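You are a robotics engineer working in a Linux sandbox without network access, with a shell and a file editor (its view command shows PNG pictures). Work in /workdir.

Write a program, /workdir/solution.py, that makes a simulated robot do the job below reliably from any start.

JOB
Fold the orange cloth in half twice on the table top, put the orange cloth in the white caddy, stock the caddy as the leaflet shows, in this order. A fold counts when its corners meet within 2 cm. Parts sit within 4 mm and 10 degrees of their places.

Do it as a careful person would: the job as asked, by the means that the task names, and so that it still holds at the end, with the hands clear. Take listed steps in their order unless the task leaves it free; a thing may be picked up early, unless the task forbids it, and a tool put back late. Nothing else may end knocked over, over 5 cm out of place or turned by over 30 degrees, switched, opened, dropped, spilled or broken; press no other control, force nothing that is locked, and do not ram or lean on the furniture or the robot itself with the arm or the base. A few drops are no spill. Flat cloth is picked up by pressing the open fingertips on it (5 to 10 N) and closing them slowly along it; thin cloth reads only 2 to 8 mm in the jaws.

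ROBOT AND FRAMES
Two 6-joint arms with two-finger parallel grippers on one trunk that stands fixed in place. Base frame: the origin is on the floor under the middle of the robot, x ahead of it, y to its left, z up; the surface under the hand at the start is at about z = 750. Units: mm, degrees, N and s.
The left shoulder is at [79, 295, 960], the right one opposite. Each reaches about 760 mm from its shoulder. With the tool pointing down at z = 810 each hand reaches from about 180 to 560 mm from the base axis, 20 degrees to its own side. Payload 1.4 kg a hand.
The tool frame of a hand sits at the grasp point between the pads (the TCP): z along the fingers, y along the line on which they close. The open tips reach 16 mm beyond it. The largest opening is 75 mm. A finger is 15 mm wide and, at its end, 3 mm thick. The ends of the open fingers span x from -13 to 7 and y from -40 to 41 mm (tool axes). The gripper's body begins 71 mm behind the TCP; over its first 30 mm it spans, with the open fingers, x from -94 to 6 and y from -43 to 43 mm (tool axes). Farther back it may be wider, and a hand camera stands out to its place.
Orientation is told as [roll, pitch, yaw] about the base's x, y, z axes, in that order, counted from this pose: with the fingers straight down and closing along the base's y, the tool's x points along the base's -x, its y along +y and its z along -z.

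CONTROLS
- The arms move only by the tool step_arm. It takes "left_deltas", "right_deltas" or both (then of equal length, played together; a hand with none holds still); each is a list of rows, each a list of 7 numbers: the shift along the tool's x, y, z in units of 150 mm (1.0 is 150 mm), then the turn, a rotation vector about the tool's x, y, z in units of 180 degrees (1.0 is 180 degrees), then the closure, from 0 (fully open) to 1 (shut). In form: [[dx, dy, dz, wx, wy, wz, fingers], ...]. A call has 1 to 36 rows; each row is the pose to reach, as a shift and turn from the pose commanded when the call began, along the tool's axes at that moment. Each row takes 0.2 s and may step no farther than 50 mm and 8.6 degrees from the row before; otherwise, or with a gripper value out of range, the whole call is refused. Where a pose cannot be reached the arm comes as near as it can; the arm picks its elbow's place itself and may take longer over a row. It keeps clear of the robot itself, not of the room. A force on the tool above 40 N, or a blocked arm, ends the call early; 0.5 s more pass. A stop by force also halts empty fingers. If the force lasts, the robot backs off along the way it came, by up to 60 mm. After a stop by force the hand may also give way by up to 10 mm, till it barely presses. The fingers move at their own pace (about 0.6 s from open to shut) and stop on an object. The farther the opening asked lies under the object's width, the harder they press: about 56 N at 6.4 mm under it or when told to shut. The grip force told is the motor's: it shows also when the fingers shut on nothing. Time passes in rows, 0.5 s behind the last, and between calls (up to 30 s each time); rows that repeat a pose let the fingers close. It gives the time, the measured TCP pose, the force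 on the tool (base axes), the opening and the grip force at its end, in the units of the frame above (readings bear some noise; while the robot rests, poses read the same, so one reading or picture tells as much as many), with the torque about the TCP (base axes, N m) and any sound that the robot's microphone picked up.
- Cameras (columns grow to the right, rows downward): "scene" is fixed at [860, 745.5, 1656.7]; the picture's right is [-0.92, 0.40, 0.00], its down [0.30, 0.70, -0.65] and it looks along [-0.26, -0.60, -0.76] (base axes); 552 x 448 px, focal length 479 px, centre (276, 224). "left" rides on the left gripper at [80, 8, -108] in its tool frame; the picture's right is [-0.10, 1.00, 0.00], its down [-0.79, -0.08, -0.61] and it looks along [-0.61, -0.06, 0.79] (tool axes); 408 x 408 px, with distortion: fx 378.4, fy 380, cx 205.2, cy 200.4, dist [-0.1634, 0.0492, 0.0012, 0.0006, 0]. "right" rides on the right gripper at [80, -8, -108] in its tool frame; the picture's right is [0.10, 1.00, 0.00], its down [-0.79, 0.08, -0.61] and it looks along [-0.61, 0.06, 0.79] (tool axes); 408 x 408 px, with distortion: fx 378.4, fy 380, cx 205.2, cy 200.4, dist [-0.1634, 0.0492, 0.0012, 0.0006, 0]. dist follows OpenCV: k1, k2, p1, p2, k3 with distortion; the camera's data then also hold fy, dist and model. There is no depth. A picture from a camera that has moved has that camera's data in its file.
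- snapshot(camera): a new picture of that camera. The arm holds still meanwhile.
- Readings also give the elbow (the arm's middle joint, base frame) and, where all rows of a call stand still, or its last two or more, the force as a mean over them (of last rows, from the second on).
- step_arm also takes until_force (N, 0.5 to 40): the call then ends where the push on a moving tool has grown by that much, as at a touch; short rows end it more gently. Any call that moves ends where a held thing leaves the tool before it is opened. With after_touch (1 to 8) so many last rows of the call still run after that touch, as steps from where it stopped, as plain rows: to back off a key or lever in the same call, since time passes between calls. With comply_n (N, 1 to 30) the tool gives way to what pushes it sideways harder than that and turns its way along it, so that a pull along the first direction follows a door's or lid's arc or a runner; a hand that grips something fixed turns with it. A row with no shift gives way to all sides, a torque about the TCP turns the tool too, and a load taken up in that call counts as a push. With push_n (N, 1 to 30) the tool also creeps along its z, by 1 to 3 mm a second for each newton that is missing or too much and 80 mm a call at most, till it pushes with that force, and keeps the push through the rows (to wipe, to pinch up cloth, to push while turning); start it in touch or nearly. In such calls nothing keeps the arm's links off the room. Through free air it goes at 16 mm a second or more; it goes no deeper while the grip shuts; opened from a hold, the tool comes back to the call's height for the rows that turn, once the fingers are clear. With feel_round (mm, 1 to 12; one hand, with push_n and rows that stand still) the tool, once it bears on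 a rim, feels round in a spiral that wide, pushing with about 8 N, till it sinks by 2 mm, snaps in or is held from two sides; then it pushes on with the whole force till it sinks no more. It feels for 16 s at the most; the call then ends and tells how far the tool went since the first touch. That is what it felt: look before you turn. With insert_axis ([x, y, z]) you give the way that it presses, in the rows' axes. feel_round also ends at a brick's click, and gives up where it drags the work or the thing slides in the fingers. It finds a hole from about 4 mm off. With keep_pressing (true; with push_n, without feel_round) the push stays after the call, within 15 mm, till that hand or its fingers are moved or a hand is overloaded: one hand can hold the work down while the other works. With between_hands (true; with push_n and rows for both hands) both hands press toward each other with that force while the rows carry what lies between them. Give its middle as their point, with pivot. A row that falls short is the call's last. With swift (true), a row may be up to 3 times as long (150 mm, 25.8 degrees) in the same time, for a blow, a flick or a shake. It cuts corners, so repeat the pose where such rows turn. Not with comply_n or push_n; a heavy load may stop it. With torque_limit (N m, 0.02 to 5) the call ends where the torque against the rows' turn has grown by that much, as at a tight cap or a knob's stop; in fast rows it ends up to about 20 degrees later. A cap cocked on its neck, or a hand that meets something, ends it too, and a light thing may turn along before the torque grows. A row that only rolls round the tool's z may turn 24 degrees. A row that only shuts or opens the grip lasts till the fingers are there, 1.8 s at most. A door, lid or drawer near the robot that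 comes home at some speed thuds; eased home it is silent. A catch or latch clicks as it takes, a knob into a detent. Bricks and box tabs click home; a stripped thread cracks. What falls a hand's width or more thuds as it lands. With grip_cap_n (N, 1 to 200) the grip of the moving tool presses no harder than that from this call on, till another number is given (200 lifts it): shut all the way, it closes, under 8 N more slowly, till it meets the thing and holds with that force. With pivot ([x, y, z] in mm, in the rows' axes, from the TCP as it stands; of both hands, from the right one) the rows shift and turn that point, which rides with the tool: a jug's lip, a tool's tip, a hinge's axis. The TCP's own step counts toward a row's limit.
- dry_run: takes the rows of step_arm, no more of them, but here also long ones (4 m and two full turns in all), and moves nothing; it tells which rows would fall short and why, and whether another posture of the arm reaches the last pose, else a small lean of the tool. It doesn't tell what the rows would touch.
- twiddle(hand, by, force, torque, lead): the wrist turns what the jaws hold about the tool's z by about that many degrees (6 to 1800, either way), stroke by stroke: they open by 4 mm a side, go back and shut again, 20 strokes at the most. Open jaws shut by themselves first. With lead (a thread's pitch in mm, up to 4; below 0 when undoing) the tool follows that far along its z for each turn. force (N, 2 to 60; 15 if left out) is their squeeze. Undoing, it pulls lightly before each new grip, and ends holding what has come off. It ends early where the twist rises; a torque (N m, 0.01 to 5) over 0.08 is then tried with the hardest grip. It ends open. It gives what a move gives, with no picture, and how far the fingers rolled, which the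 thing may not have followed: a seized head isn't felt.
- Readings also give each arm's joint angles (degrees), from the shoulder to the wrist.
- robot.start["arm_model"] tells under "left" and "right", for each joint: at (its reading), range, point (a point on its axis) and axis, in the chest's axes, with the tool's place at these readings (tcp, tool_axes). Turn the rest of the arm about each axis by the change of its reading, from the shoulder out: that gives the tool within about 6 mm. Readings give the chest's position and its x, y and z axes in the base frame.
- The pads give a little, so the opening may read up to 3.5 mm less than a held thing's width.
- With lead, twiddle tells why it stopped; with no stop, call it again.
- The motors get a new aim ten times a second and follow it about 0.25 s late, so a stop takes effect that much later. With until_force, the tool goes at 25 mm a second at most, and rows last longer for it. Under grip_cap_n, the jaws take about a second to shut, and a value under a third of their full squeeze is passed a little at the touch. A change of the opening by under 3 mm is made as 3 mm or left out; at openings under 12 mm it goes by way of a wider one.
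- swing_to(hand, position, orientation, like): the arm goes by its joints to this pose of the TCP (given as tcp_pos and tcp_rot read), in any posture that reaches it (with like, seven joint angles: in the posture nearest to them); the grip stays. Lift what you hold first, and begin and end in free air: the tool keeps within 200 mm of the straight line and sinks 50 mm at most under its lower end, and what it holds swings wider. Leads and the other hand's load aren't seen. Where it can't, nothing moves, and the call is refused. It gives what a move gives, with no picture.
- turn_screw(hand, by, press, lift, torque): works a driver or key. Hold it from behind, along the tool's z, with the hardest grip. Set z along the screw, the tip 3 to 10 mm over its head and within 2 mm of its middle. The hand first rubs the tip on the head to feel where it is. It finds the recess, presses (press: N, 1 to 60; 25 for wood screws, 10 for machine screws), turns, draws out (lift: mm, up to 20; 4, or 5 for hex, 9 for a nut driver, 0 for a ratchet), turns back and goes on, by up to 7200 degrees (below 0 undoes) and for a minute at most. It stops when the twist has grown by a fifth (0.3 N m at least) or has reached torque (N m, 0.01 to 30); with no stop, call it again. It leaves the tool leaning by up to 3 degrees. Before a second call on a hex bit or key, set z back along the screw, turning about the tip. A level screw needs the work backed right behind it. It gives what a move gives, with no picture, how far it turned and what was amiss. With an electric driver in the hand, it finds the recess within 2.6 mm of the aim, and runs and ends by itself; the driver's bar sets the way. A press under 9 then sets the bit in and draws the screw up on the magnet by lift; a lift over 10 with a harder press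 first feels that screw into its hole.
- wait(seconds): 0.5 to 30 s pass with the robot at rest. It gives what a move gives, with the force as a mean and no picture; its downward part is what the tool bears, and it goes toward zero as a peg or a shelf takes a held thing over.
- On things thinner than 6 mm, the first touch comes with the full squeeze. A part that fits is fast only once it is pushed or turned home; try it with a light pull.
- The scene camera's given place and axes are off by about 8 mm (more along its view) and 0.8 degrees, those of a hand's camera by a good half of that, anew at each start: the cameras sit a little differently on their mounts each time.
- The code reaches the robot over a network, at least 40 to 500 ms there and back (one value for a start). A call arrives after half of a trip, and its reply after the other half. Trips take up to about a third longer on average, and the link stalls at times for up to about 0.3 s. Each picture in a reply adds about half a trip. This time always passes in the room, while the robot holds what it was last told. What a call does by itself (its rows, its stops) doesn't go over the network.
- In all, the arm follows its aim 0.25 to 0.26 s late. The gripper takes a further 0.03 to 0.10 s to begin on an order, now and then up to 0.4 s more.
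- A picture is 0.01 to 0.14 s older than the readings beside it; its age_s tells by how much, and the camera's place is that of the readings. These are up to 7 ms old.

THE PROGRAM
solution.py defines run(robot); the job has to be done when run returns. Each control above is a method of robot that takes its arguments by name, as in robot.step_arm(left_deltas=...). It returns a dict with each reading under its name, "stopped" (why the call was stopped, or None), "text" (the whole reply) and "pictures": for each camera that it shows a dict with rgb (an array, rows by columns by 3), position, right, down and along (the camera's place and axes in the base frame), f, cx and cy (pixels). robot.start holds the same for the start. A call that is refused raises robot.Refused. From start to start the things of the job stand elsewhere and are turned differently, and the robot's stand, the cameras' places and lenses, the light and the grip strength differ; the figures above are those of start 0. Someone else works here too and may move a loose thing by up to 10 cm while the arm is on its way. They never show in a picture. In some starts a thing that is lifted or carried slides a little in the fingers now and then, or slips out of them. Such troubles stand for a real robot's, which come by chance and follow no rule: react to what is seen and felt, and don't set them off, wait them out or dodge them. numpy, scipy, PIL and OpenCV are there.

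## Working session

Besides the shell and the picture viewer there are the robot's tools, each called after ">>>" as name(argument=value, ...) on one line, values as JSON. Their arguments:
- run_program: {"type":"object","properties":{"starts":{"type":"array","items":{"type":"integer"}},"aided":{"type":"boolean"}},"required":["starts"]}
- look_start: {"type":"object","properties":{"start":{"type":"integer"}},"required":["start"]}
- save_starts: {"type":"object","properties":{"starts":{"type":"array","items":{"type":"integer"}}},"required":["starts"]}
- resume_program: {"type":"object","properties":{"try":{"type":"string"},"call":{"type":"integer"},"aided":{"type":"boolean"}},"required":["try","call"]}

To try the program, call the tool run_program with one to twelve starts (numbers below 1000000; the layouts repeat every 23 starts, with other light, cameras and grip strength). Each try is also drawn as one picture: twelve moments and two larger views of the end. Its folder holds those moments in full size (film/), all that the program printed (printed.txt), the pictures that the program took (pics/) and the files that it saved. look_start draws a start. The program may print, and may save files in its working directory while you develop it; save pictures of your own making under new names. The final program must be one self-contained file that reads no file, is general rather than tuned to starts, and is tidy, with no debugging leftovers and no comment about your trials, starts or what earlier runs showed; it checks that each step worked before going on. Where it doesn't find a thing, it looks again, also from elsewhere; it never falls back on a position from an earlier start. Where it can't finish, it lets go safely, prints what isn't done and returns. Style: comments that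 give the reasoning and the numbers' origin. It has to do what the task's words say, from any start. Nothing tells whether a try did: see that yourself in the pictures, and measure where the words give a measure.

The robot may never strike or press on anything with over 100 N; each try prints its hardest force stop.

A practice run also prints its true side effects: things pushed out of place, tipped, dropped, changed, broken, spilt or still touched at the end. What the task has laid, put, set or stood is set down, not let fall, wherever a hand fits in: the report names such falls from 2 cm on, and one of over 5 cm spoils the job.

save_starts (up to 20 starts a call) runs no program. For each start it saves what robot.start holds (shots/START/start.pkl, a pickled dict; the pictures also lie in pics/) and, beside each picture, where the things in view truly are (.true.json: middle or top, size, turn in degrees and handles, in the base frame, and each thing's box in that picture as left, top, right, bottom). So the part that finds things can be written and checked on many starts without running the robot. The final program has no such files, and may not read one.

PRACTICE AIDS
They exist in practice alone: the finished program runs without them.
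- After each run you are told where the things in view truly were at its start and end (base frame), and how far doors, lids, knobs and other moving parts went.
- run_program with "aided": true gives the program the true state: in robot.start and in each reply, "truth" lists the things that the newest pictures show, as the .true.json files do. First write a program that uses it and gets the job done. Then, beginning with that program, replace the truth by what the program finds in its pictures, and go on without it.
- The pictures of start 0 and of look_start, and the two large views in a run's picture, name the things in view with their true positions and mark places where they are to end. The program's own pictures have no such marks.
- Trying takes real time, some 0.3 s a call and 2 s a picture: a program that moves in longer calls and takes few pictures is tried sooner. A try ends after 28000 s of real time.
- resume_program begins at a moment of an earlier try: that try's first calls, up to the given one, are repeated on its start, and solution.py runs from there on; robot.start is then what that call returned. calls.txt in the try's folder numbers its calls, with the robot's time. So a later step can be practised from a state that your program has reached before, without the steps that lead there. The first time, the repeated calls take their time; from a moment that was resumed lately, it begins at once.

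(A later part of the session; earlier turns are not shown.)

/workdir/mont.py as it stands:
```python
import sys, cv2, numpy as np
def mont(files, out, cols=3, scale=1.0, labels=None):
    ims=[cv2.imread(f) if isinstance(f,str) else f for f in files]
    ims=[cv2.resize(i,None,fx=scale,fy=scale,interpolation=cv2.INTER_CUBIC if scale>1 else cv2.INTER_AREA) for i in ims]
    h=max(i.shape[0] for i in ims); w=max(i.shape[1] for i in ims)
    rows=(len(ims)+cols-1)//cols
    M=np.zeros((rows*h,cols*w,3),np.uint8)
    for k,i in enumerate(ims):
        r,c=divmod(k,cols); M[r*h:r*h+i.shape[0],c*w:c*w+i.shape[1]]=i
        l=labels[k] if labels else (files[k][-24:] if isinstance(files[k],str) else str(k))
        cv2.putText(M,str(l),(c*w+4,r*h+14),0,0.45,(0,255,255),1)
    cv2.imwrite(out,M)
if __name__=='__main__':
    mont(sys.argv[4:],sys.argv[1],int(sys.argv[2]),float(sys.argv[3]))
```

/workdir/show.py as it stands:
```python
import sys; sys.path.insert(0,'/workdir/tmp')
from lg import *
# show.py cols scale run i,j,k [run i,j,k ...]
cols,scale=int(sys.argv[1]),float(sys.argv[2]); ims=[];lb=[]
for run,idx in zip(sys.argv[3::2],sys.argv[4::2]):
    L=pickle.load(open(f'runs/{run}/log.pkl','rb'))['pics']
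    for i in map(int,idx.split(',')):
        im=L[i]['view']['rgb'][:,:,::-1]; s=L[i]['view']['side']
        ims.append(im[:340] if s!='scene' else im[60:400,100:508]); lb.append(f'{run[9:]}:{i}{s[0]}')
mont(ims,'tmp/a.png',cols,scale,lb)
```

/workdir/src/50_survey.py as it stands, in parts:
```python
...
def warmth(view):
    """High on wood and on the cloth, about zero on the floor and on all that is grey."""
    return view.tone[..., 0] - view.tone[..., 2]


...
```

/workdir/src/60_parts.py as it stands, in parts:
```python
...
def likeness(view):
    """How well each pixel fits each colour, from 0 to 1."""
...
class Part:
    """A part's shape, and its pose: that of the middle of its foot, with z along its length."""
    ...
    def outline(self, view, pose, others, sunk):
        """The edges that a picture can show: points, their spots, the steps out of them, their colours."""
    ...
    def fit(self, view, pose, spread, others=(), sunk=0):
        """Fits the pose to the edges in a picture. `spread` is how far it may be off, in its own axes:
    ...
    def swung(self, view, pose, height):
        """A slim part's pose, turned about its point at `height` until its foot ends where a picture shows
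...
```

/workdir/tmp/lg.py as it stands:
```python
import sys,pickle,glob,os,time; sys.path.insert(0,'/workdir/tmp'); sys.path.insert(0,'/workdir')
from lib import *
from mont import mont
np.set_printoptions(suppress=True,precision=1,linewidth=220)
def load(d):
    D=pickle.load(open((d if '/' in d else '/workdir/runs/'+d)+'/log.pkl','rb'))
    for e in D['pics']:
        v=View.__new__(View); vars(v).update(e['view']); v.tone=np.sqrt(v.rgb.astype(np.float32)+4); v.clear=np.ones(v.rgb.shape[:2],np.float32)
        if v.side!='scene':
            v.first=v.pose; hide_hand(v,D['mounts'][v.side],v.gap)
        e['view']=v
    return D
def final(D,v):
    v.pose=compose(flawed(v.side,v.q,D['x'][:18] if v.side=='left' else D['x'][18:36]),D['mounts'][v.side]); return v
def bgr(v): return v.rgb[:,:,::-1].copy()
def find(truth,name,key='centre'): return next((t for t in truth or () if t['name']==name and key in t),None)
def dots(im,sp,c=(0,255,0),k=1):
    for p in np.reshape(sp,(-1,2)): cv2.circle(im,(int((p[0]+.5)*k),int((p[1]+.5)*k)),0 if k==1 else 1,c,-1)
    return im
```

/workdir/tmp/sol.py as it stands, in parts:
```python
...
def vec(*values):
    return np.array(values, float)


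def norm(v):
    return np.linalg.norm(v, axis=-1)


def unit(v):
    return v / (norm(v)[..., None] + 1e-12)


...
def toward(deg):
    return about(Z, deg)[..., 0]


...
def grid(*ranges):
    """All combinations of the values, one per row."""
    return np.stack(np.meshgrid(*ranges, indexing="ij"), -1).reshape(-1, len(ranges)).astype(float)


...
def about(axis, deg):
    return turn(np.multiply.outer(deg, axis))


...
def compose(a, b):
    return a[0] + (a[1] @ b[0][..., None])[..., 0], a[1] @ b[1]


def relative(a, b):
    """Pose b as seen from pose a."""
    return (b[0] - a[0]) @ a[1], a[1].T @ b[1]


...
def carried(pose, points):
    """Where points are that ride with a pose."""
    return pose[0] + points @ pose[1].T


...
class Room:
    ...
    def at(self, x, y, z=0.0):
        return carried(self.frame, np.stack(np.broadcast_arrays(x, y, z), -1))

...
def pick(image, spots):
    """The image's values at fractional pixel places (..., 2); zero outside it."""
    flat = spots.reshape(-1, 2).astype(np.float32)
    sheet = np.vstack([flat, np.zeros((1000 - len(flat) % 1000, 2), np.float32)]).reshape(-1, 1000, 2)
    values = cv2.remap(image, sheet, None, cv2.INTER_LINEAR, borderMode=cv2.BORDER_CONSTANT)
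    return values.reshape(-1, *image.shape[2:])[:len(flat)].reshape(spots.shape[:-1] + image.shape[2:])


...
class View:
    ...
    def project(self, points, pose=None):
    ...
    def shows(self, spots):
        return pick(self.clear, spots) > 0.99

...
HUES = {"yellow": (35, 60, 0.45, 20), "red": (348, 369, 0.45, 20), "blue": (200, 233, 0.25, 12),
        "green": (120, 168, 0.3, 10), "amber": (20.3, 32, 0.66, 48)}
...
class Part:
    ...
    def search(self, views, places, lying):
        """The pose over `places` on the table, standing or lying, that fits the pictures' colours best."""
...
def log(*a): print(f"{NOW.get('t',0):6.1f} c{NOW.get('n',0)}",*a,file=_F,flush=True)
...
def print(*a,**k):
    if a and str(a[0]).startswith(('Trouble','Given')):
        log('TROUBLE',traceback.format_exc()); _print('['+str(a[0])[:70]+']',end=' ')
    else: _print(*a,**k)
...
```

```bash
cd /workdir; python show.py 3 1.0 064_start2574 58,188,192 064_start2560 63,64,65; cat src/60_parts.py | sed -n 50,244p
```

```text
class Part:
    """A part's shape, and its pose: that of the middle of its foot, with z along its length."""

    def __init__(self, name):
        self.name, self.pose = name, None
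        self.level = BOARD / 2    # the height of what it rests on
        *sizes, self.colours = zip(*OUTLINES[name])
        self.heights, self.radii = np.array(sizes, float)
        self.length, self.radius = self.heights[-1], self.radii.max()
        self.slim = self.radii[0] < 10    # it stands only in a hole, or barely
        self.bands = [(*self.heights[i:i + 2], *self.radii[i:i + 2], colour)
                      for i, colour in enumerate(self.colours[:-1]) if colour]

    @property
    def upright(self):
        return self.pose[1][2, 2] > 0.9

    def resting(self, place, axis):
        """The pose, standing or lying, in which the part rests at a place with its length about along `axis`."""
        if axis[..., 2].max() > 0.7:
            return at_height(place, TABLE_Z + self.level), along(Z + 0 * axis)
        # Lying, a slim part's foot and its widest place touch the table.
        low = self.radii[0] if self.slim else self.radius
        rise = np.arctan2(self.radius - low, self.heights[self.radii.argmax()])
        return at_height(place, TABLE_Z + self.level + low), along(toward(heading(axis)) * np.cos(rise) + np.sin(rise) * Z)

    def radius_at(self, height):
        return np.interp(height, self.heights, self.radii, 0, 0)

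    def balls(self, pose=None):
        heights = np.linspace(8, self.length - 8, 9)
        radii = np.max([self.radius_at(heights + step) for step in (-6, 0, 6)], 0)
        return np.c_[carried(pose or self.pose, np.outer(heights, Z)), np.maximum(radii, 10) + 1]

    def hides(self, points, eye):
        """Whether the part stands between the eye and points, all in its own frame."""
        way = points[:, None] + unit(eye - points)[:, None] * np.geomspace(2, 200, 40)[:, None]
        return (norm(way[..., :2]) < self.radius_at(way[..., 2]) - 0.4).any(1)

    def covers(self, points, eye, pose=None):
        """The same in the base frame."""
        place, axes = pose or self.pose
        return self.hides((points - place) @ axes, (eye - place) @ axes)

    def match(self, view, feet, axes, sunk):
        """For many feet and directions of the length: the summed evidence of the colours, and its weight."""
        sight = unit(view.pose[0] - feet - axes * self.length / 2)
        side = np.cross(axes, sight)
        sideways, endways = norm(side), np.maximum((axes * sight).sum(1), 0)
        side = unit(side)
        frames = np.stack([np.cross(side, axes), side, axes], 1)    # x faces the camera
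        # Probes on each colour, and beside it where that colour is not to be.
        probes = []
        for low, high, r_low, r_high, colour in (band for band in self.bands if band[1] > sunk):
            n = int((high - low) / 12) + 1
            for share in (np.arange(n) + 0.5) / n:
                height, radius = low + share * (high - low), r_low + share * (r_high - r_low)
                size = sideways * min(high - low, 10) * (0.3 if colour == "white" else 1)
                probes.append((radius * toward(vec(-45, 0, 45)) + height * Z, colour, size, 1))
                if colour != "white" and radius > self.radii[-1] - 3:
                    probes.append(((radius + 4) * toward(vec(-90, 90)) + height * Z, colour, size, -0.7))
        if self.colours[-1]:
            radius, top = self.radii[-1], self.length * Z
            probes.append((0.7 * radius * toward(np.arange(0, 360, 60)) + top, self.colours[-1], endways * radius, 1))
            probes.append(((radius + 4) * toward(np.arange(80, 281, 40)) + top, self.colours[-1], endways * radius, -0.7))
        total, weight = 0, 0
        for points, colour, size, sign in probes:
            spots = view.project(feet[:, None] + points @ frames)
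            counts = view.shows(spots) * size[:, None]
            total += sign * (counts * pick(likeness(view)[colour], spots)).sum(1)
            weight += max(sign, 0) * counts.sum(1)
        return total, weight

    def edges(self, eye):
        """Points where the part's colours end as seen from `eye` in its frame, the unit vectors that
        lead out of the colour there, and the colours' numbers."""
        points, outward, colours = [], [], []
        azimuth, ring = heading(eye), toward(np.arange(0, 360, 15))
        for low, high, r_low, r_high, colour in self.bands:
            slope = (r_high - r_low) / (high - low)
            heights = np.linspace(low, high, int((high - low) / 4) + 2)[:-1] + min(2, (high - low) / 2)
            radii = r_low + slope * (heights - low)
            cosine = (r_low + slope * (eye[2] - low)) / norm(eye[:2])    # where the sight grazes the band
            for out in toward(azimuth + np.degrees(np.arccos(cosine)) * vec(1, -1)) if abs(cosine) < 1 else ():
                points.append(np.outer(radii, out) + np.outer(heights, Z))
                outward.append(np.tile(unit(out - slope * Z), (len(heights), 1)))
            for height, radius, way in ((low, r_low, -1), (high, r_high, 1)):
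                p = radius * ring + height * Z
                sight = unit(eye - p)
                front = (sight * (ring - slope * Z)).sum(1) > 0
                end = height in self.heights[[0, -1]]
                # An end face has the band's colour, so its rim shows where just one of the two is seen.
                seen = front != (way * sight[:, 2] > 0) if end else front & (
                    [c for a, b, *_, c in self.bands if (b, a)[way > 0] == height] != [colour])
                normal = unit(np.cross(np.cross(Z, ring), sight))
                inside = np.where(front[:, None], -way * (Z + slope * ring), -ring)
                points.append(p[seen])
                outward.append((-np.sign((normal * inside).sum(1))[:, None] * normal)[seen])
            colours += [COLOURS.index(colour)] * (sum(map(len, points)) - len(colours))
        points, outward, colours = np.vstack(points), np.vstack(outward), np.array(colours)
        seen = ~self.hides(points, eye)
        return points[seen], outward[seen], colours[seen]

    def outline(self, view, pose, others, sunk):
        """The edges that a picture can show: points, their spots, the steps out of them, their colours."""
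        points, outward, colours = self.edges((view.pose[0] - pose[0]) @ pose[1])
        spots = view.project(carried(pose, points))
        steps = unit(view.project(carried(pose, points + 0.1 * outward)) - spots)
        seen = view.shows(spots) & (points[:, 2] >= sunk)
        for other in others:
            seen &= ~other.covers(carried(pose, points), view.pose[0])
        return points[seen], spots[seen], steps[seen], colours[seen]

    def fit(self, view, pose, spread, others=(), sunk=0):
        """Fits the pose to the edges in a picture. `spread` is how far it may be off, in its own axes:
        three shifts and two turns. Its lowest `sunk` mm may be hidden in a hole. Returns the pose and
        the share of its edges that were found, which is -1 if the picture cannot show them."""
        maps = np.dstack([cv2.GaussianBlur(one, (0, 0), 1.3) for one in likeness(view).values()])
        image, spread = np.dstack([cv2.GaussianBlur(view.tone, (0, 0), 0.8), maps]), vec(*spread)

        def moved(x):
            return compose(pose, (x[:3], turn(np.r_[x[3:5], 0])))

        def misses(x):
            # A sheen pales the rims, so all colours may end early: by x[5] pixels.
            return (((view.project(carried(moved(x), points)) - found) * steps).sum(1) - x[5]) * weight

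        def strength(slope):
            fading = -slope[np.arange(len(colours)), :, 3 + colours]
            return norm(slope[..., :3]) / 0.4 * np.clip(fading / 0.06, 0, 1)

        # First by the colours alone, over a grid of shifts.
        points, spots, steps, colours = self.outline(view, pose, others, sunk)
        if len(points) < 12:
            return pose, -1.0
        shifts = grid(*[np.arange(-int(1.2 * s), int(1.2 * s) + 1) * 2 for s in spread[:3]])
        moves = view.project(carried(pose, points.mean(0) + shifts)) - view.project(carried(pose, points.mean(0)))
        _, first = np.unique(np.round(moves / 2)[np.argsort(norm(shifts / spread[:3]))], axis=0, return_index=True)
        tried = np.argsort(norm(shifts / spread[:3]))[first]
        inside, outside = [pick(maps, spots + side * steps + moves[tried, None])[:, np.arange(len(colours)), colours]
                           for side in (-2.5, 2.5)]
        x = np.r_[shifts[tried[(inside - outside).sum(1).argmax()]], 0, 0, 0]
        for reach in (6, 4, 3, 2, 2):
            points, spots, steps, colours = self.outline(view, moved(x), others, sunk)
            if len(points) < 12:
                return pose, -1.0
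            found, weight = view.edges(image, spots, steps, reach, strength)
            x, miss, _ = robust_fit(misses, x, reach / 4, (np.zeros(6), np.r_[spread / 2, 1.0]), 3)
        return moved(x), ((weight > 0.4) & (abs(miss) < 1)).mean()

    def swung(self, view, pose, height):
        """A slim part's pose, turned about its point at `height` until its foot ends where a picture shows
        it. Its long sides, which rule the fit, say little about that."""
        eye = (view.pose[0] - pose[0]) @ pose[1]
        fronts = self.radii[0] * toward(heading(eye) + vec(0, -20, 20))
        heights = np.arange(-30, 30, 0.25)
        line = fronts[:, None] + np.outer(heights, Z)
        spots = view.project(carried(pose, line))
        tone = pick(cv2.GaussianBlur(view.tone, (0, 0), 0.8), spots).mean(0)
        tint = unit(tone) - unit(tone).mean(1, keepdims=True)
        own = np.median(tint[abs(heights - 17) < 5], 0)
        colour = ramp(unit(tint) @ unit(own), 0.85, 0.15) * ramp(norm(tint) / (norm(own) + 1e-3), 0.42, 0.25)
        rise = np.convolve(colour, np.r_[[1] * 12, [-1] * 12] / 12, "same")[12:-12]
        rise *= view.shows(spots[0, 12:-12]) * (1 - abs(heights[12:-12]) / 100)
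        if rise.max() < 0.35:
            return pose
        # The colour pales a little before the end, where the picture changes most.
        near = np.clip(12 + rise.argmax() + np.arange(-16, 5), 2, len(heights) - 3)
        end = line[0, near[(norm(tone[near + 2] - tone[near - 2]) * (1 + colour[near + 2])).argmax()]]
        shift = eye + (end - eye) * eye[2] / (eye[2] - end[2]) - fronts[0]
        lean = turn(np.degrees(np.cross(shift, Z)) / height)
        return compose(pose, (height * (Z - lean[:, 2]), lean))

    def search(self, views, places, lying):
        """The pose over `places` on the table, standing or lying, that fits the pictures' colours best."""
        low, high, radius, _, colour = max((band for band in self.bands if band[4] != "white"),
                                           key=lambda band: min(band[1] - band[0], 9) * band[2] + band[0] / 100)
        height = (low + high) / 2    # the middle of the most striking band: only places with its colour are tried
        foot, frames = self.resting(np.zeros(3), toward(np.arange(0, 360, 10)) if lying else Z[None])
        axes = frames[..., 2]
        anchors = places + (foot[2] - TABLE_Z + height * axes[0, 2]) * Z
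        evidence = 0
        for view in views:
            spots = view.project(anchors + radius * (not lying) * unit((view.pose[0] - anchors) * vec(1, 1, 0)))
            # The part's other colours have to be near it.
            near = [cv2.dilate(likeness(view)[c], np.ones((9 if c == colour else 29,) * 2)) for *_, c in self.bands]
            evidence += pick(np.min(near, 0), spots) * view.shows(spots)
        anchors = anchors[np.argsort(-evidence)[:500 if lying else 3000]]
        feet, axes = (anchors[:, None] - height * axes).reshape(-1, 3), np.tile(axes, (len(anchors), 1))
        sunk = HOLE_DEPTH + 1 if self.slim and not lying else 0
        total, weight = np.sum([self.match(view, feet, axes, sunk) for view in views], 0)
        best = (total / (weight + 0.15 * weight.max() + 1e-6)).argmax()
        return feet[best], along(axes[best])
```

View /workdir/tmp/a.png

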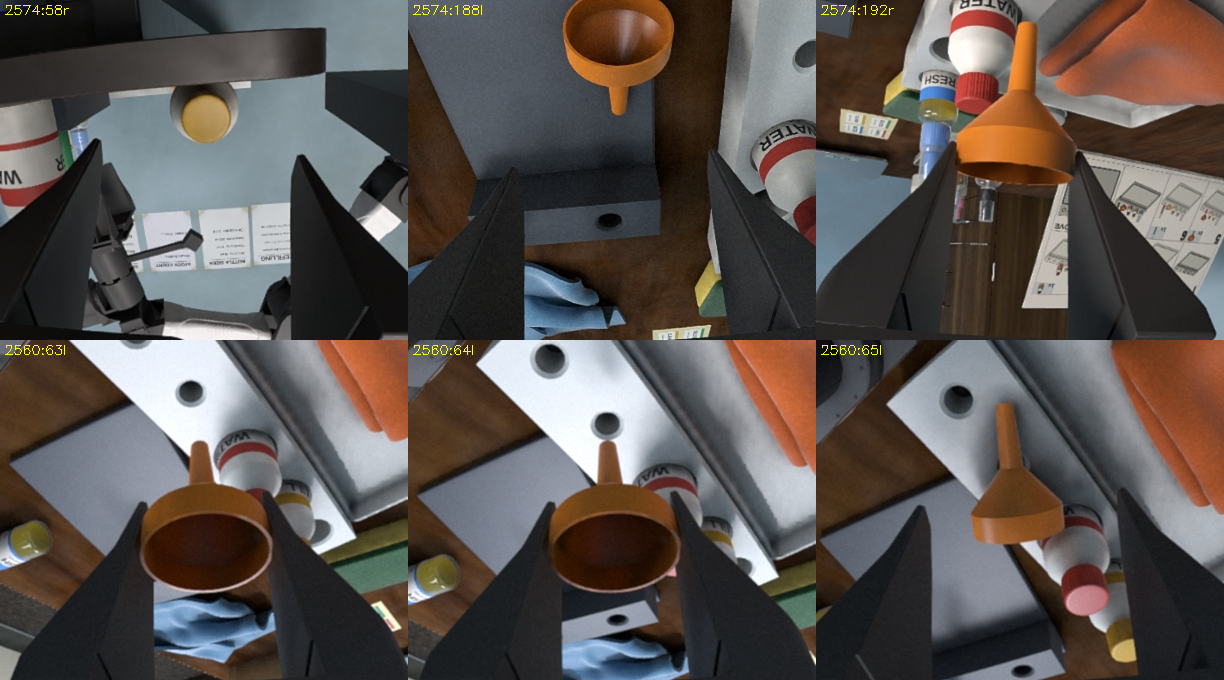

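```bash
cd /workdir; awk '$1>676 && $1<684' runs/064_start2574/log.txt | grep -av "^ *File\|^    \| route " | cut -c1-170 | tail -12; cat > tmp/ih.py <<'EOF'
from lg import *
D=load('064_start2560'); part=Part('funnel')
def hold_from(place,ang):
    ax=unit(vec(np.sin(np.radians(ang)),0,np.cos(np.radians(ang)))); return vec(*place),np.c_[np.cross(Y,ax),Y,ax]
hold=hold_from((7.5,-1.4,58.9),-171.5)
for i in (63,64):
    e=D['pics'][i]; v=e['view']; tool_=e['tool']; pose=compose(tool_,hold); h=norm(hold[0])
    sw=part.swung(v,pose,h); print(i,'swung',relative(tool_,sw)[0])
    for st in (pose,sw):
        p,s=part.fit(v,st,(1,1.5,.8,1,1)); print('  fit',relative(tool_,p)[0],round(s,2),'then',relative(tool_,part.swung(v,p,h))[0])
        p2,s2=part.fit(v,p,(4,1.5,10,1,4)); print('  slid',relative(tool_,p2)[0],round(s2,2))
    for slide,tilt in grid((0,20,40),(0,15,-15)):
        g=compose(tool_,compose((np.zeros(3),about(Y,tilt)),compose(hold,(-slide*Z,np.eye(3)))))
        p,s=part.fit(v,g,(8,1.5,10,1,8)); print('    guess',slide,tilt,relative(tool_,p)[0],round(s,2))
    im=cv2.resize(bgr(v),None,fx=2,fy=2); pts,sp,st,co=part.outline(v,pose,(),0); dots(im,sp,k=2)
    lk=cv2.resize((likeness(v)['amber']*255).astype(np.uint8),None,fx=2,fy=2)
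    cv2.imwrite('/workdir/tmp/a.png',np.hstack([im[100:620,200:620],np.dstack([lk]*3)[100:620,200:620]]))
EOF
cd tmp; python ih.py; sed -n 30,49p ../src/60_parts.py
```

```text
 679.3 c459   grip [('l', np.float64(48.0), 47.9)]  
 680.9 c460   go l 5 [395.9 141.9  78.7] e [ 5.1 -2.6  3. ] [-0.4 -1.  -0.1] F [ 0.4  0.2 -1.5] gap 47.9  
 681.9 c461   go l 2 [394.2 135.1 106. ] e [ 5.4 -0.5  2.8] [-0.3 -1.3  0.1] F [-0.6  0.5  0.1] gap 67.9  
 681.9 c462 PIC 187 left stock
 681.9 c462 ## sight_seat (array([ 1.5, -1.3,  0. ]), array([393.2, 139.9,   4. ])) 0.0s
 681.9 c462 ## sits water bottle True 0.1s
 681.9 c462 @@ wat
 681.9 c462 ## plan funnel ('left', 13, array([-3.,  0., 61.]), array([392.6,  82.5,   4. ])) 0.2s
 683.7 c463   go l 5 [485.9 103.4  79.5] e [-7.3 -0.1 -3.6] [ 0.6  1.5 -0.8] F [-1.3 -0.5  1.6] gap 74.9  
 683.7 c464 PIC 188 left stock
 683.7 c464 ## check funnel 0.0 [485.8 119.8   6. ] [0. 0. 0.] 6.0 0.0s
 683.7 c464 vantage True 0.05s
63 swung [ 7.7 -1.4 58.9]
  fit [ 7.5 -1.5 58.9] 0.29 then [ 7.6 -1.5 58.9]
  slid [ 6.4 -1.7 57. ] 0.55
  fit [ 7.6 -1.5 58.9] 0.29 then [ 7.6 -1.5 58.9]
  slid [ 6.4 -1.6 56.9] 0.55
    guess 0.0 0.0 [ 5.6 -1.6 57.6] 0.59
    guess 0.0 15.0 [19.6 -0.9 55.2] 0.24
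    guess 0.0 -15.0 [-8.  -1.4 58.8] -1.0
    guess 20.0 0.0 [ 1.  -2.3 63.8] 0.52
    guess 20.0 15.0 [19.3 -1.3 65.2] 0.17
    guess 20.0 -15.0 [-17.1  -0.9  72.2] 0.46
    guess 40.0 0.0 [10.6 -1.5 95. ] 0.0
    guess 40.0 15.0 [17.6 -1.7 72.1] 0.12
    guess 40.0 -15.0 [-18.4  -1.6  91.6] 0.19
64 swung [ 7.7 -1.4 58.9]
  fit [ 7.5 -1.7 58.9] 0.09 then [ 7.7 -1.7 58.9]
  slid [-1.1 -1.7 35.6] 0.11
  fit [ 7.7 -1.7 58.9] 0.09 then [ 7.7 -1.7 58.9]
  slid [ 6.8 -1.7 55.4] 0.12
    guess 0.0 0.0 [-7.3 -1.3 45.9] 0.11
    guess 0.0 15.0 [18.5 -1.5 48.5] 0.28
    guess 0.0 -15.0 [-13.   -1.4  54.4] 0.29
    guess 20.0 0.0 [-6.3 -1.7 64.6] 0.06
    guess 20.0 15.0 [18.8 -1.8 63.6] 0.08
    guess 20.0 -15.0 [-16.2  -1.5  71.8] 0.26
    guess 40.0 0.0 [11.  -1.3 95.9] 0.03
    guess 40.0 15.0 [19.6 -1.9 75.8] 0.02
    guess 40.0 -15.0 [-18.1  -1.5  94.9] 0.09

def ramp(value, middle, width):
    return np.clip((value - middle) / width + 0.5, 0, 1)


def likeness(view):
    """How well each pixel fits each colour, from 0 to 1."""
    if not hasattr(view, "likeness"):
        hue, saturation, value = cv2.split(cv2.cvtColor(cv2.GaussianBlur(view.tone ** 2, (0, 0), 0.7), cv2.COLOR_RGB2HSV))
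        view.likeness = {name: ramp(-abs(wrap(hue - (low + high) / 2)), (low - high) / 2, (high - low) / 5)
                         * ramp(saturation, least, 0.12) * ramp(saturation * value, chroma, chroma / 2)
                         for name, (low, high, least, chroma) in HUES.items()}
        view.likeness["white"] = ramp(-saturation, -0.27, 0.12) * ramp(value, 70, 100)
    return view.likeness


def along(axis):
    """Axes whose z is `axis`."""
    side = unit(np.cross(np.where(abs(axis[..., 2:]) > 0.9, Y, -Z), axis))
    return np.stack([side, np.cross(axis, side), axis], -1)
```

View /workdir/tmp/a.png

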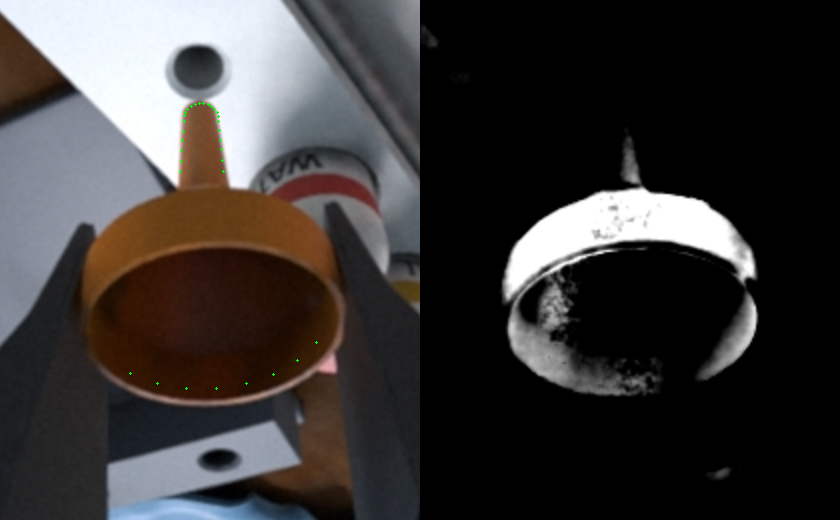

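```bash
cd /workdir; sed -n 1,20p src/60_parts.py; cat src/30_view.py | sed -n 1,75p
```

```text
# ------------------------------------------------------------------ seeing the parts

# The parts' colours by the range of their hue, their least saturation and their least chroma (of 255).
# The funnel's amber lies just between the cloth (hue 19) and the wood (hue 26, but dull and dark).
HUES = {"yellow": (35, 60, 0.45, 20), "red": (348, 369, 0.45, 20), "blue": (200, 233, 0.25, 12),
        "green": (120, 168, 0.3, 10), "amber": (20.3, 32, 0.66, 48)}
COLOURS = [*HUES, "white"]
BOARD = 6.0    # the height of the grey board on which most parts stand


def bottle(colour):
    return [(0, 16.3, "white"), (2, 18, "white"), (18.5, 18, colour), (21.4, 18, "white"), (41.7, 18, colour),
            (51, 18, "white"), (58, 18, "white"), (73.5, 10, None), (74.2, 11.2, colour), (89, 11.2, colour)]


# The parts in the leaflet's order, which is also that of the holes. All are round. Their outlines
# were measured in their pictures: (height, radius, colour from there up).
OUTLINES = {

# ------------------------------------------------------------------ pictures

def pick(image, spots):
    """The image's values at fractional pixel places (..., 2); zero outside it."""
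    flat = spots.reshape(-1, 2).astype(np.float32)
    sheet = np.vstack([flat, np.zeros((1000 - len(flat) % 1000, 2), np.float32)]).reshape(-1, 1000, 2)
    values = cv2.remap(image, sheet, None, cv2.INTER_LINEAR, borderMode=cv2.BORDER_CONSTANT)
    return values.reshape(-1, *image.shape[2:])[:len(flat)].reshape(spots.shape[:-1] + image.shape[2:])


def slopes(image, blur):
    smooth = cv2.GaussianBlur(image, (0, 0), blur)
    return cv2.Sobel(smooth, -1, 1, 0) / 8, cv2.Sobel(smooth, -1, 0, 1) / 8


class View:
    """A picture, its lens and the pose of its camera (axes: right, down, along)."""

    def __init__(self, picture):
        self.rgb = np.asarray(picture["rgb"])
        # The root makes edges in dark and in bright parts count alike.
        self.tone = np.sqrt(self.rgb.astype(np.float32) + 4)
        self.size = vec(*self.rgb.shape[1::-1])
        self.focal = vec(picture["f"], picture.get("fy", picture["f"]))
        self.centre = vec(picture["cx"], picture["cy"])
        self.dist = vec(*picture.get("dist", np.zeros(5)))
        self.pose = vec(*picture["position"]), np.array([picture[k] for k in ("right", "down", "along")], float).T
        self.clear = np.ones(self.rgb.shape[:2], np.float32)    # 0 where the hand is in the way

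    def project(self, points, pose=None):
        place, axes = pose or self.pose
        p = (points - place) @ axes
        x, y = np.moveaxis(p[..., :2] / np.maximum(p[..., 2:], 1e-3), -1, 0)
        x, y = np.clip(x, -1.2, 1.2), np.clip(y, -1.2, 1.2)      # the lens model holds only near the picture
        k1, k2, p1, p2 = self.dist[:4]
        r2 = x * x + y * y
        gain = 1 + k1 * r2 + k2 * r2 * r2
        return np.stack([x * gain + 2 * p1 * x * y + p2 * (r2 + 2 * x * x),
                         y * gain + p1 * (r2 + 2 * y * y) + 2 * p2 * x * y], -1) * self.focal + self.centre

    def rays(self, spots):
        ideal = (np.asarray(spots, float).reshape(-1, 1, 2) - self.centre) / self.focal
        flat = cv2.undistortPoints(ideal, np.eye(3), self.dist)[:, 0]
        return unit(np.c_[flat, np.ones(len(flat))] @ self.pose[1].T)

    def on_level(self, spots, z):
        rays = self.rays(spots)
        return self.pose[0] + rays * ((z - self.pose[0][2]) / np.minimum(rays[:, 2], -0.02))[:, None]

    def shows(self, spots):
        return pick(self.clear, spots) > 0.99

    def without(self, balls):
        """This view with the balls (x, y, z, radius) marked as being in the way."""
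        view = copy.copy(self)
        view.clear = self.clear.copy()
        depths = (balls[:, :3] - self.pose[0]) @ self.pose[1][:, 2]
        for spot, depth, radius in zip(self.project(balls[:, :3]), depths, balls[:, 3]):
            if depth > radius:
                cv2.circle(view.clear, spot.round().astype(int).tolist(), int(self.focal[0] * radius / depth) + 3, 0, -1)
        return view

    def across(self, points, tangents, pose=None):
        """Where edge points lie in the picture, and the unit steps across their edges there."""
        spots = self.project(points, pose)
        along = unit(self.project(points + 0.1 * tangents, pose) - spots)
        return spots, np.c_[along[:, 1], -along[:, 0]]

    def edges(self, image, spots, steps, reach, strength):
        """The strongest edge within `reach` pixels of each spot, and a weight from 0 to 1 for it.
        `strength` rates the image's slope along the step; 1 stands for a clear edge."""
        offsets = np.arange(-reach - 0.5, reach + 0.51, 0.25)
        profile = pick(image, spots[:, None] + steps[:, None] * offsets[:, None])
        rating = strength(profile[:, 4:] - profile[:, :-4])
```

```bash
cd /workdir/tmp; cat > ih2.py <<'EOF'
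from lg import *
import re,lib
def hold_from(place,ang):
    ax=unit(vec(np.sin(np.radians(ang)),0,np.cos(np.radians(ang)))); return vec(*place),np.c_[np.cross(Y,ax),Y,ax]
part=Part('funnel'); H0=lib.HUES['amber']
for d in sorted(glob.glob('/workdir/runs/0[4-6]*_start*')):
    if not os.path.exists(d+'/log.pkl'): continue
    L=open(d+'/log.txt').read().split('\n'); items=[]; gap=0; prev=None
    for i,l in enumerate(L):
        m=re.search(r'gap ([\d.]+)',l); gap=float(m[1]) if m else gap
        if 'grip [' in l: prev=None
        if '## in_hand' in l and 42<gap<47 and 'PIC' in L[i-1]:
            m=re.search(r'in_hand (\w+) \[(.*?)\] (\S+)',l); h=hold_from([float(x) for x in m[2].split()],float(m[3]))
            if prev is not None: items.append((int(L[i-1].split('PIC')[1].split()[0]),prev,h))
            prev=h
    if not items: continue
    D=load(d); out=[]
    for n,hold,res in items[:2]:
        e=D['pics'][n]; v=e['view']; T=e['tool']; pose=compose(T,hold); o=[]
        for H in (H0,(18,33,.5,44),(17,34,.45,40)):
            lib.HUES['amber']=H
            if hasattr(v,'likeness'): del v.likeness
            p,s=part.fit(v,part.swung(v,pose,norm(hold[0])),(1,1.5,.8,1,1)); p2,s2=part.fit(v,p,(4,1.5,10,1,4))
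            o.append(f'{s:.2f}/{s2:.2f}({norm(p2[0]-p[0]):.0f})')
        out.append(f'{n}: '+' '.join(o))
    print(d[-13:],' | '.join(out))
EOF
python ih2.py
```

```text
064_start2555 74: 0.50/0.75(3) 0.91/0.97(3) 0.88/0.94(3)
064_start2557 73: 0.66/0.71(2) 0.93/0.97(1) 0.90/0.97(1)
064_start2559 87: 0.35/0.55(2) 0.66/0.91(4) 0.67/0.94(3)
064_start2560 64: 0.09/0.12(4) 0.72/0.90(4) 0.71/0.94(4)
064_start2565 59: 0.53/0.78(2) 0.88/0.91(2) 0.88/0.88(2)
064_start2566 61: 0.48/0.55(1) 0.73/0.81(0) 0.76/0.81(0)
064_start2569 71: 0.91/0.97(0) 0.97/0.94(0) 0.97/0.94(0)
064_start2574 194: 0.61/0.78(4) 0.61/0.72(4) 0.61/0.72(4) | 196: 0.57/0.74(3) 0.41/0.67(4) 0.26/0.39(2)
```

```bash
cd /workdir/tmp; cat > lv.py <<'EOF'
from lg import *
ims=[]
for d,idx in (('064_start2574',(12,13)),('064_start2560',(7,8,9)),('064_start2569',(7,8,9))):
    D=load(d); F=D['frame']; at=lambda x,y,z:carried(F,np.stack(np.broadcast_arrays(x,y,z),-1))
    for i in idx[-2:]:
        v=D['pics'][i]['view']; G=grid(np.arange(250,0,-1.),np.arange(440,740,1.)); P=at(G[:,1],G[:,0],2); sp=v.project(P)
        w=pick(cv2.GaussianBlur(warmth(v),(0,0),1.5),sp).reshape(250,300); sh=v.shows(sp).reshape(250,300)
        im=cv2.applyColorMap(np.clip((w+2)*255/7,0,255).astype(np.uint8),cv2.COLORMAP_JET); im[~sh]=0
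        spots=at(*grid(np.arange(490,690,10),np.arange(40,250,10),(2,)).T); disc=np.vstack([r*toward(np.arange(0,360,20)) for r in (9,18,27)])
        seen=v.project(spots[:,None]+disc); b=pick(cv2.GaussianBlur(warmth(v),(0,0),1.5),seen); even=(np.ptp(b,axis=1)<1.3)&(b.min(1)>-1.6)&(b.max(1)<4); s=v.shows(seen).all(1)
        L=(spots-F[0])@F[1]
        for p,e,k in zip(L,even,s):
            if k: cv2.circle(im,(int(p[0]-440),int(250-p[1])),2,(255,255,255) if e else (0,0,0),-1)
        ims.append(im)
cv2.imwrite('a.png',np.vstack([np.hstack(ims[0::2]),np.hstack(ims[1::2])]))
EOF
python lv.py; sed -n '/def vantage/,/def calibrate/p' ../src/50_survey.py
```

```text
    def vantage(self, arm, points, distance, earlier=(), but=(), slope=-Z):
        """A pose from which the camera has the points in sight from about that far and along `slope`, and
        from another side than in the `earlier` views. None if there is none."""
        target, mount = points.mean(0), self.mounts[arm.side]
        turns = grid(range(-45, 46, 15), range(-35, 66, 10), range(-100, 101, 20), (1, 1.2, 1.5, 1.9, 2.4))
        axes = tool(arm.bearing(target) + turns[:, 0], turns[:, 1], turns[:, 2])
        poses = placed(target, axes, mount[0] + SIGHT * distance * turns[:, 3:])
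        q, sight = arm.joints(poses), axes @ SIGHT
        lens = View(self.robot.start["pictures"][arm.side])
        hide_hand(lens, mount, FULL_GAP)
        lens.clear = cv2.erode(lens.clear, np.ones((25, 25)), borderValue=0)
        hidden = ~lens.shows(lens.project((points - poses[0][:, None]) @ axes, mount))
        cost = 6 * hidden.mean(1) + 2 * np.log(turns[:, 3]) + 3 * (1 - sight @ slope) + abs(q - arm.q).max(1) / 120
        cost += 1000 * (joint_room(q).min(1) < 6) + 30 * np.maximum(sight[:, 2] + 0.7, 0)
        for view in earlier:
            cost += 2 * np.exp(-(norm(sight - unit(target - view.pose[0])) / 0.35) ** 2)
            cost += np.exp(-((q[:, 5] - view.q[5]) / 40) ** 2) * (view.side == arm.side)
        for name, balls in self.room.things.items():
            if name not in but:    # things that stand in the line of sight
                offsets = balls[:, :3] - target
                before = -sight @ offsets.T
                cost += 2 * ((before > 0) & (norm(offsets) ** 2 - before ** 2 < (balls[:, 3] + 15) ** 2)).any(1)
        best = np.argsort(cost)[:400]
        strain = self.room.strain(arm, chosen(poses, best), FULL_GAP, (self.room.other(arm).side,), margin=25)
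        index = (cost[best] + strain).argmin()
        return chosen(poses, best[index]) if strain[index] < 10 and cost[best[index]] < 1000 else None

    def look(self, arm, points, distance, **options):
        pose = self.vantage(arm, points, distance, **options)
        if pose is None:
            raise Trouble(f"the {arm.side} hand finds no place to look from")
        self.room.travel(arm, pose, opening=None if len(arm.load) else FULL_GAP)
        return self.picture(arm)

    def caddy_corners(self):
        return carried(self.caddy, grid((-110, 110), (-80, 140), [TRAY_RIM]))

    def search_views(self):
        """The scene camera's picture, in which the arms may hide much, then each hand's from high up."""
        yield View(self.robot.snapshot(camera="scene")["pictures"]["scene"])
        views = []
        for side, bearing in (*[("left", b) for b in (0, 35, 10, -35, 20, -15)], *[("right", b) for b in (10, -35, 40)]):
            spot = at_height(TURRET[side] + 600 * toward(bearing), TABLE_Z)
            views.append(self.look(self.arms[side], spot[None], 560, earlier=views[-2:]))
            yield views[-1]

    def calibrate(self, arm, views=()):
```

View /workdir/tmp/a.png

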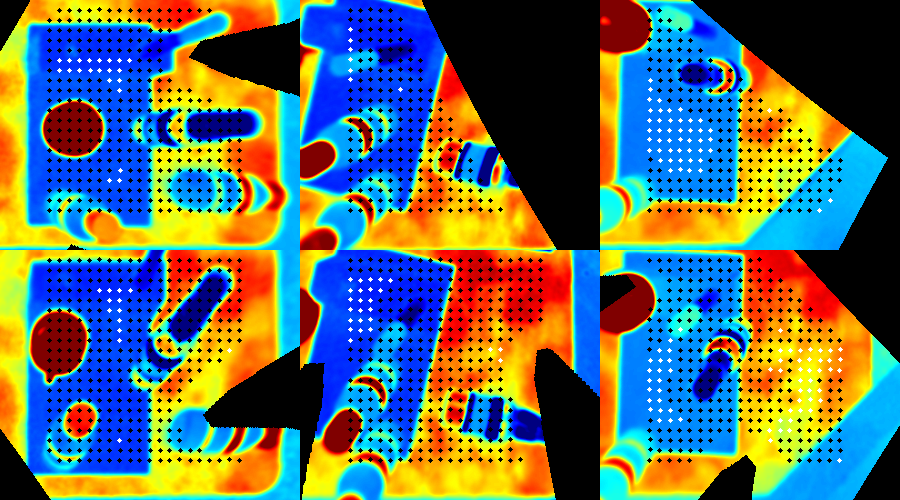

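```bash
cd /workdir; awk '$1>66 && $1<125' runs/064_start2559/log.txt | grep -av "^ *File\|^    \| route \|vantage" | cut -c1-260 | head -40; echo; awk '$1>373 && $1<440' runs/064_start2555/log.txt | grep -av "^ *File\|^    \| route \|vantage" | cut -c1-150 | head -50
```

```text
  70.0 c33   go r 11 [369.2  74.6  65.9] e [-0.8  1.4 -0.7] [0.8 0.4 0.1] F [-3.2 -2.  -0.5] gap 69.0  
  70.0 c34 PIC 14 right clear
  70.0 c34 ## check spray 0.52 [437.9  68.5  17.2] [3.  0.3 0.2] 1.75 0.1s
  71.6 c35   go r 4 [395.8  77.   26.2] e [-1.8 -0.9 -0.6] [0.1 0.6 0.1] F [-0.5  0.3  1. ] gap 48.9  
  73.0 c36   go r 4 [404.4  78.2  11.5] e [-0.6 -0.1  0.1] [-0.3  0.2  0.2] F [-0.6  0.6  1.9] gap 48.9  
  75.2 c37   grip [('r', 0, 29.7)] {'grip_cap_n': 45} 
  77.0 c38   go r 6 [406.3  78.3  51.4] e [ 1.1  0.3 -3.3] [-0.2  0.2 -0. ] F [-0.5  0.1 -1.8] gap 29.7  
  82.2 c39   go r 23 [618.7  86.9 173.8] e [ -1.    0.7 101.1] [ 0.3 -0.1 -0.2] F [1.1 0.  1.1] gap 0.0 stopped in row 20 (right hand): the held thing left the tool; the commanded pose is now the measured one heard: thud
  82.2 c39 TROUBLE Traceback (most recent call last):
  85.6 c40   go r 13 [537.7  37.6 246.5] e [ 0.4 -0.2 -1.8] [ 0.2  0.5 -0.2] F [-2.6 -1.1 -0.7] gap 75.0  
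  85.6 c41 PIC 15 right clear
  90.4 c42   go r 20 [456.6  53.7 247.5] e [ 0.6 -0.4  1.7] [-0.1 -0.3  0.3] F [2.  0.2 0.7] gap 75.0  
  90.4 c43 PIC 16 right clear
  90.4 c43 ## check spray 0.01 [606.3 243.5   3. ] [-0.5 -0.3  0. ] 3.0 0.0s
  90.4 c43 ## check spray 0.04 [603.  239.9   3. ] [-4.  3.  0.] 3.0 0.0s
  90.4 c43 ## check spray 0.05 [506.3 259.3  18.5] [5.5 0.6 0. ] 3.0 0.0s
  90.4 c43 ## check spray 0.06 [500.2 248.3  18.5] [-5.5  6.8  0. ] 3.0 0.0s
  92.8 c44   go r 6 [509.2 -20.9 213.8] e [-1.3  0.9  1.2] [-0.5  0.4 -0.8] F [ 1.4 -0.3  1.4] gap 75.0  
  92.8 c45 PIC 17 right clear
  92.8 c45 ## check spray 0.02 [571.1 242.9   3. ] [-1.   2.9  0. ] 3.0 0.0s
  92.8 c45 ## check spray 0.06 [578.7 246.4   3. ] [ 2.3 -4.7  0. ] 3.0 0.0s
  92.8 c45 ## check spray 0.17 [573.  250.4   3. ] [6.4 0.9 0. ] 3.0 0.0s
  92.8 c45 ## check spray 0.06 [652.5 258.9  18.5] [-1.6  7.1  0. ] 3.0 0.0s
  92.8 c45 ## check spray 0.11 [667.2 260.1  18.5] [-0.6 -7.6  0. ] 3.0 0.0s
  92.8 c45 ## check spray 0.17 [660.5 259.   18.5] [-1.6 -0.9  0. ] 3.0 0.0s
  99.6 c46   go r 27 [462.4 106.9 247.1] e [-0.2 -0.7 -1.3] [-0.2  0.5 -0.6] F [-2.5 -1.4 -1.4] gap 75.0  
  99.6 c47 PIC 18 right clear
  99.6 c47 ## check spray 0.02 [571.1 242.9   3. ] [-1.   2.9  0. ] 3.0 0.0s
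  99.6 c47 ## check spray 0.06 [578.7 246.4   3. ] [ 2.3 -4.7  0. ] 3.0 0.0s
  99.6 c47 ## check spray 0.17 [573.  250.4   3. ] [6.4 0.9 0. ] 3.0 0.0s
  99.6 c47 ## check spray -1.0 [574. 244.   3.] [0. 0. 0.] 3.0 0.0s
  99.6 c47 ## check spray 0.06 [652.5 258.9  18.5] [-1.6  7.1  0. ] 3.0 0.0s
  99.6 c47 ## check spray 0.11 [667.2 260.1  18.5] [-0.6 -7.6  0. ] 3.0 0.0s
  99.6 c47 ## check spray 0.17 [660.5 259.   18.5] [-1.6 -0.9  0. ] 3.0 0.0s
  99.6 c47 ## check spray -1.0 [659.6 260.6  18.5] [0. 0. 0.] 3.0 0.0s
 106.8 c48   go r 29 [323.4  57.8 253.4] e [-1.6  1.3  0.5] [0.2 0.6 0.4] F [-2.3 -1.2 -0.4] gap 75.0  
 106.8 c49 PIC 19 right clear
 106.8 c49 ## check spray 0.08 [579.4 247.5   3. ] [-0.5 -1.4  0. ] 3.0 0.0s
 106.8 c49 ## check spray 0.18 [577.1 250.5   3. ] [2.5 0.8 0. ] 3.0 0.0s
 106.8 c49 ## check spray -1.0 [578. 248.   3.] [0. 0. 0.] 3.0 0.0s

 376.3 c172   go r 12 [557.1 137.  132.4] e [-0.1 -0.7 -3.2] [-0.7  0.6  0.2] F [-1.2 -1.7 -0.4] gap 68.8  
 376.3 c173 PIC 51 right stock
 376.3 c173 ## check spray 0.44 [541.4 147.7   6. ] [-3.  -0.9  0. ] 6.0 0.1s
 378.5 c174   go r 5 [548.  142.8  62.2] e [-2.6 -0.2 -2.6] [-0.4  0.9 -0.1] F [0.2 1.1 0. ] gap 48.8  
 380.1 c175   go r 4 [542.9 148.8  46.3] e [ 1.  -1.6 -1. ] [-0.2  0.3 -0.1] F [0.4 0.4 1. ] gap 48.8  
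 382.0 c176   grip [('r', 0, 30.0)] {'grip_cap_n': 45} 
 384.0 c177   go r 6 [542.3 150.3  92. ] e [ 0.5 -1.   1.4] [ 0.  -0.1 -0.1] F [ 0.   0.8 -1.5] gap 30.0  
 386.4 c178   go r 8 [379.5 242.4 111.4] e [ 1.8  1.3 -4.2] [ 0.2  0.  -0.2] F [-2.4 -2.3 -1.5] gap 30.0  
 386.4 c179 PIC 52 right stock
 386.4 c179 ## in_hand True [ 9.8 -0.1 54.9] -170.1 [380.8 242.4  74.4] 0.1s
 386.4 c179 ## sight_seat (array([-3. ,  1.5, -0. ]), array([383. , 238.5,   4. ])) 0.0s
 388.4 c180   go r 4 [384.2 238.4  95.4] e [-1.9 -0.7 -0.2] [-0.1  0.  -0.1] F [-4.6 -2.  -0.7] gap 30.0  
 388.4 c181 PIC 53 right stock
 388.4 c181 ## in_hand True [ 9.8 -0.2 54.8] -170.1 [383.1 237.6  56.3] 0.1s
 388.4 c181 ## sight_seat (array([-3. ,  2.3, -0. ]), array([382.5, 238. ,   4. ])) 0.0s
 390.6 c182   go r 4 [381.4 238.8  80.3] e [ 0.4  0.2 -2.3] [-0.1  0.1  0.1] F [ 4.   2.5 -0.4] gap 30.0  
 392.3 c183   go r 5 [383.4 238.3  74.4] e [-1.8 -1.1  9.8] [ 0.1 -0.1 -0.1] F [3.  2.7 2.9] gap 30.0  
 393.8 c184   go r 4 [382.3 238.9  90.6] e [1.1 0.3 1.2] [-0.  -0.   0.2] F [-3.4 -1.5 -0.6] gap 30.0  
 393.8 c185 PIC 54 right stock
 393.8 c185 ## in_hand True [ 9.8 -0.2 54.7] -170.3 [383.2 238.2  51.9] 0.0s
 393.8 c185 ## sight_seat (array([-3. ,  2.2, -0. ]), array([382.5, 238. ,   4. ])) 0.0s
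 395.8 c186   go r 4 [382.9 238.   78.9] e [-1.3 -0.3 -3.5] [-0.2  0.6 -0.3] F [2.9 2.8 0. ] gap 30.0  
 397.7 c187   go r 6 [381.4 238.9  83.2] e [-0.7 -0.2 -1.2] [-0.1  0.4  0.2] F [ 3.6  2.2 -0.5] gap 30.0  
 399.7 c188   go r 6 [382.6 238.7  74.2] e [-1.  -0.7  9.8] [ 0.1 -0.2  0.1] F [2.8 2.6 3.2] gap 30.0  
 401.3 c189   go r 4 [381.  239.3  92.2] e [1.4 0.7 3. ] [ 0.2 -0.2  0.1] F [-1.  -1.5 -0.3] gap 30.0  
 401.3 c190 PIC 55 right stock
 401.3 c190 ## in_hand True [ 9.8 -0.3 54.5] -170.4 [383.3 238.1  53. ] 0.0s
 401.3 c190 ## sight_seat (array([-2.4,  2.4, -0.1]), array([381.9, 238.3,   3.9])) 0.0s
 403.2 c191   go r 4 [379.1 240.7  85.2] e [2.3 0.1 3. ] [ 0.2 -0.7 -0.1] F [ 4.3  1.8 -0.4] gap 30.0  
 405.0 c192   go r 5 [384.  238.   77.1] e [-0.9 -1.2 -3.3] [-0.2  0.6 -0.4] F [ 3.7  1.5 -0.2] gap 30.0  
 406.9 c193   go r 6 [380.4 239.2  82.6] e [ 0.4 -0.5 -0.8] [-0.2  0.2  0.2] F [ 3.4  0.9 -0.4] gap 30.0  
 408.9 c194   go r 6 [383.4 238.7  74.3] e [-2.5 -1.6 10.1] [-0.  -0.1  0.1] F [3.2 1.1 3. ] gap 30.0  
 410.4 c195   go r 4 [383.4 238.9  91.1] e [ 0.  -0.2  1.7] [ 0.1 -0.4  0.1] F [-3.9 -2.4 -1. ] gap 30.0  
 410.4 c196 PIC 56 right stock
 410.4 c196 ## in_hand True [ 9.7 -0.3 54.6] -170.3 [384.7 238.2  51.1] 0.1s
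 410.4 c196 ## sight_seat (array([-2.7,  2. , -0.1]), array([382.5, 238.4,   3.9])) 0.0s
 412.3 c197   go r 4 [382.2 238.5  81.7] e [-0.8  0.1 -0.6] [ 0.1  0.  -0.3] F [3.8 2.5 0.4] gap 30.0  
 414.3 c198   go r 6 [383.2 237.8  74.3] e [-1.2 -0.2 10. ] [ 0.1 -0.1 -0. ] F [2.3 0.7 2.3] gap 30.0  
 415.9 c199   go r 4 [381.9 237.9  89.2] e [ 1.   0.8 -0.1] [0.1 0.1 0. ] F [-2.7 -1.4 -1. ] gap 30.0  
 415.9 c200 PIC 57 right stock
 415.9 c200 ## in_hand True [ 9.7 -0.3 54.6] -170.3 [382.7 236.9  49.8] 0.1s
 415.9 c200 ## sight_seat (array([-2.8,  2.2, -0.1]), array([382.3, 238.2,   3.9])) 0.0s
 418.0 c201   go r 4 [382.9 240.1  79.3] e [-0.1 -1.6 -3. ] [-0.7  0.4  0.2] F [ 3.5  2.3 -0.7] gap 30.0  
 419.9 c202   go r 6 [381.9 238.   82.8] e [-1.1 -1.  -1.3] [ 0.1  0.4 -0.2] F [ 2.7  1.7 -0.3] gap 30.0  
 421.9 c203   go r 6 [381.9 237.7  74.2] e [-0.3  0.2  9.9] [ 0.1 -0.3 -0. ] F [3.6 2.2 2.4] gap 30.0  
 423.4 c204   go r 4 [382.1 237.3  89.3] e [-0.5  0.1  0.1] [ 0.1  0.1 -0.1] F [-2.4 -1.3 -1.5] gap 30.0  
 423.4 c204 TROUBLE Traceback (most recent call last):
 423.4 c205 PIC 58 right recover
 423.4 c205 ## in_hand True [ 9.8 -0.3 54.5] -170.3 [382.9 236.   50.1] 0.1s
 430.0 c206   go r 24 [380.3 237.5 105.8] e [ 3.6  6.1 -7.5] [ 0.6 -0.2  0.4] F [2.5 0.8 0.3] gap 30.0  
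```

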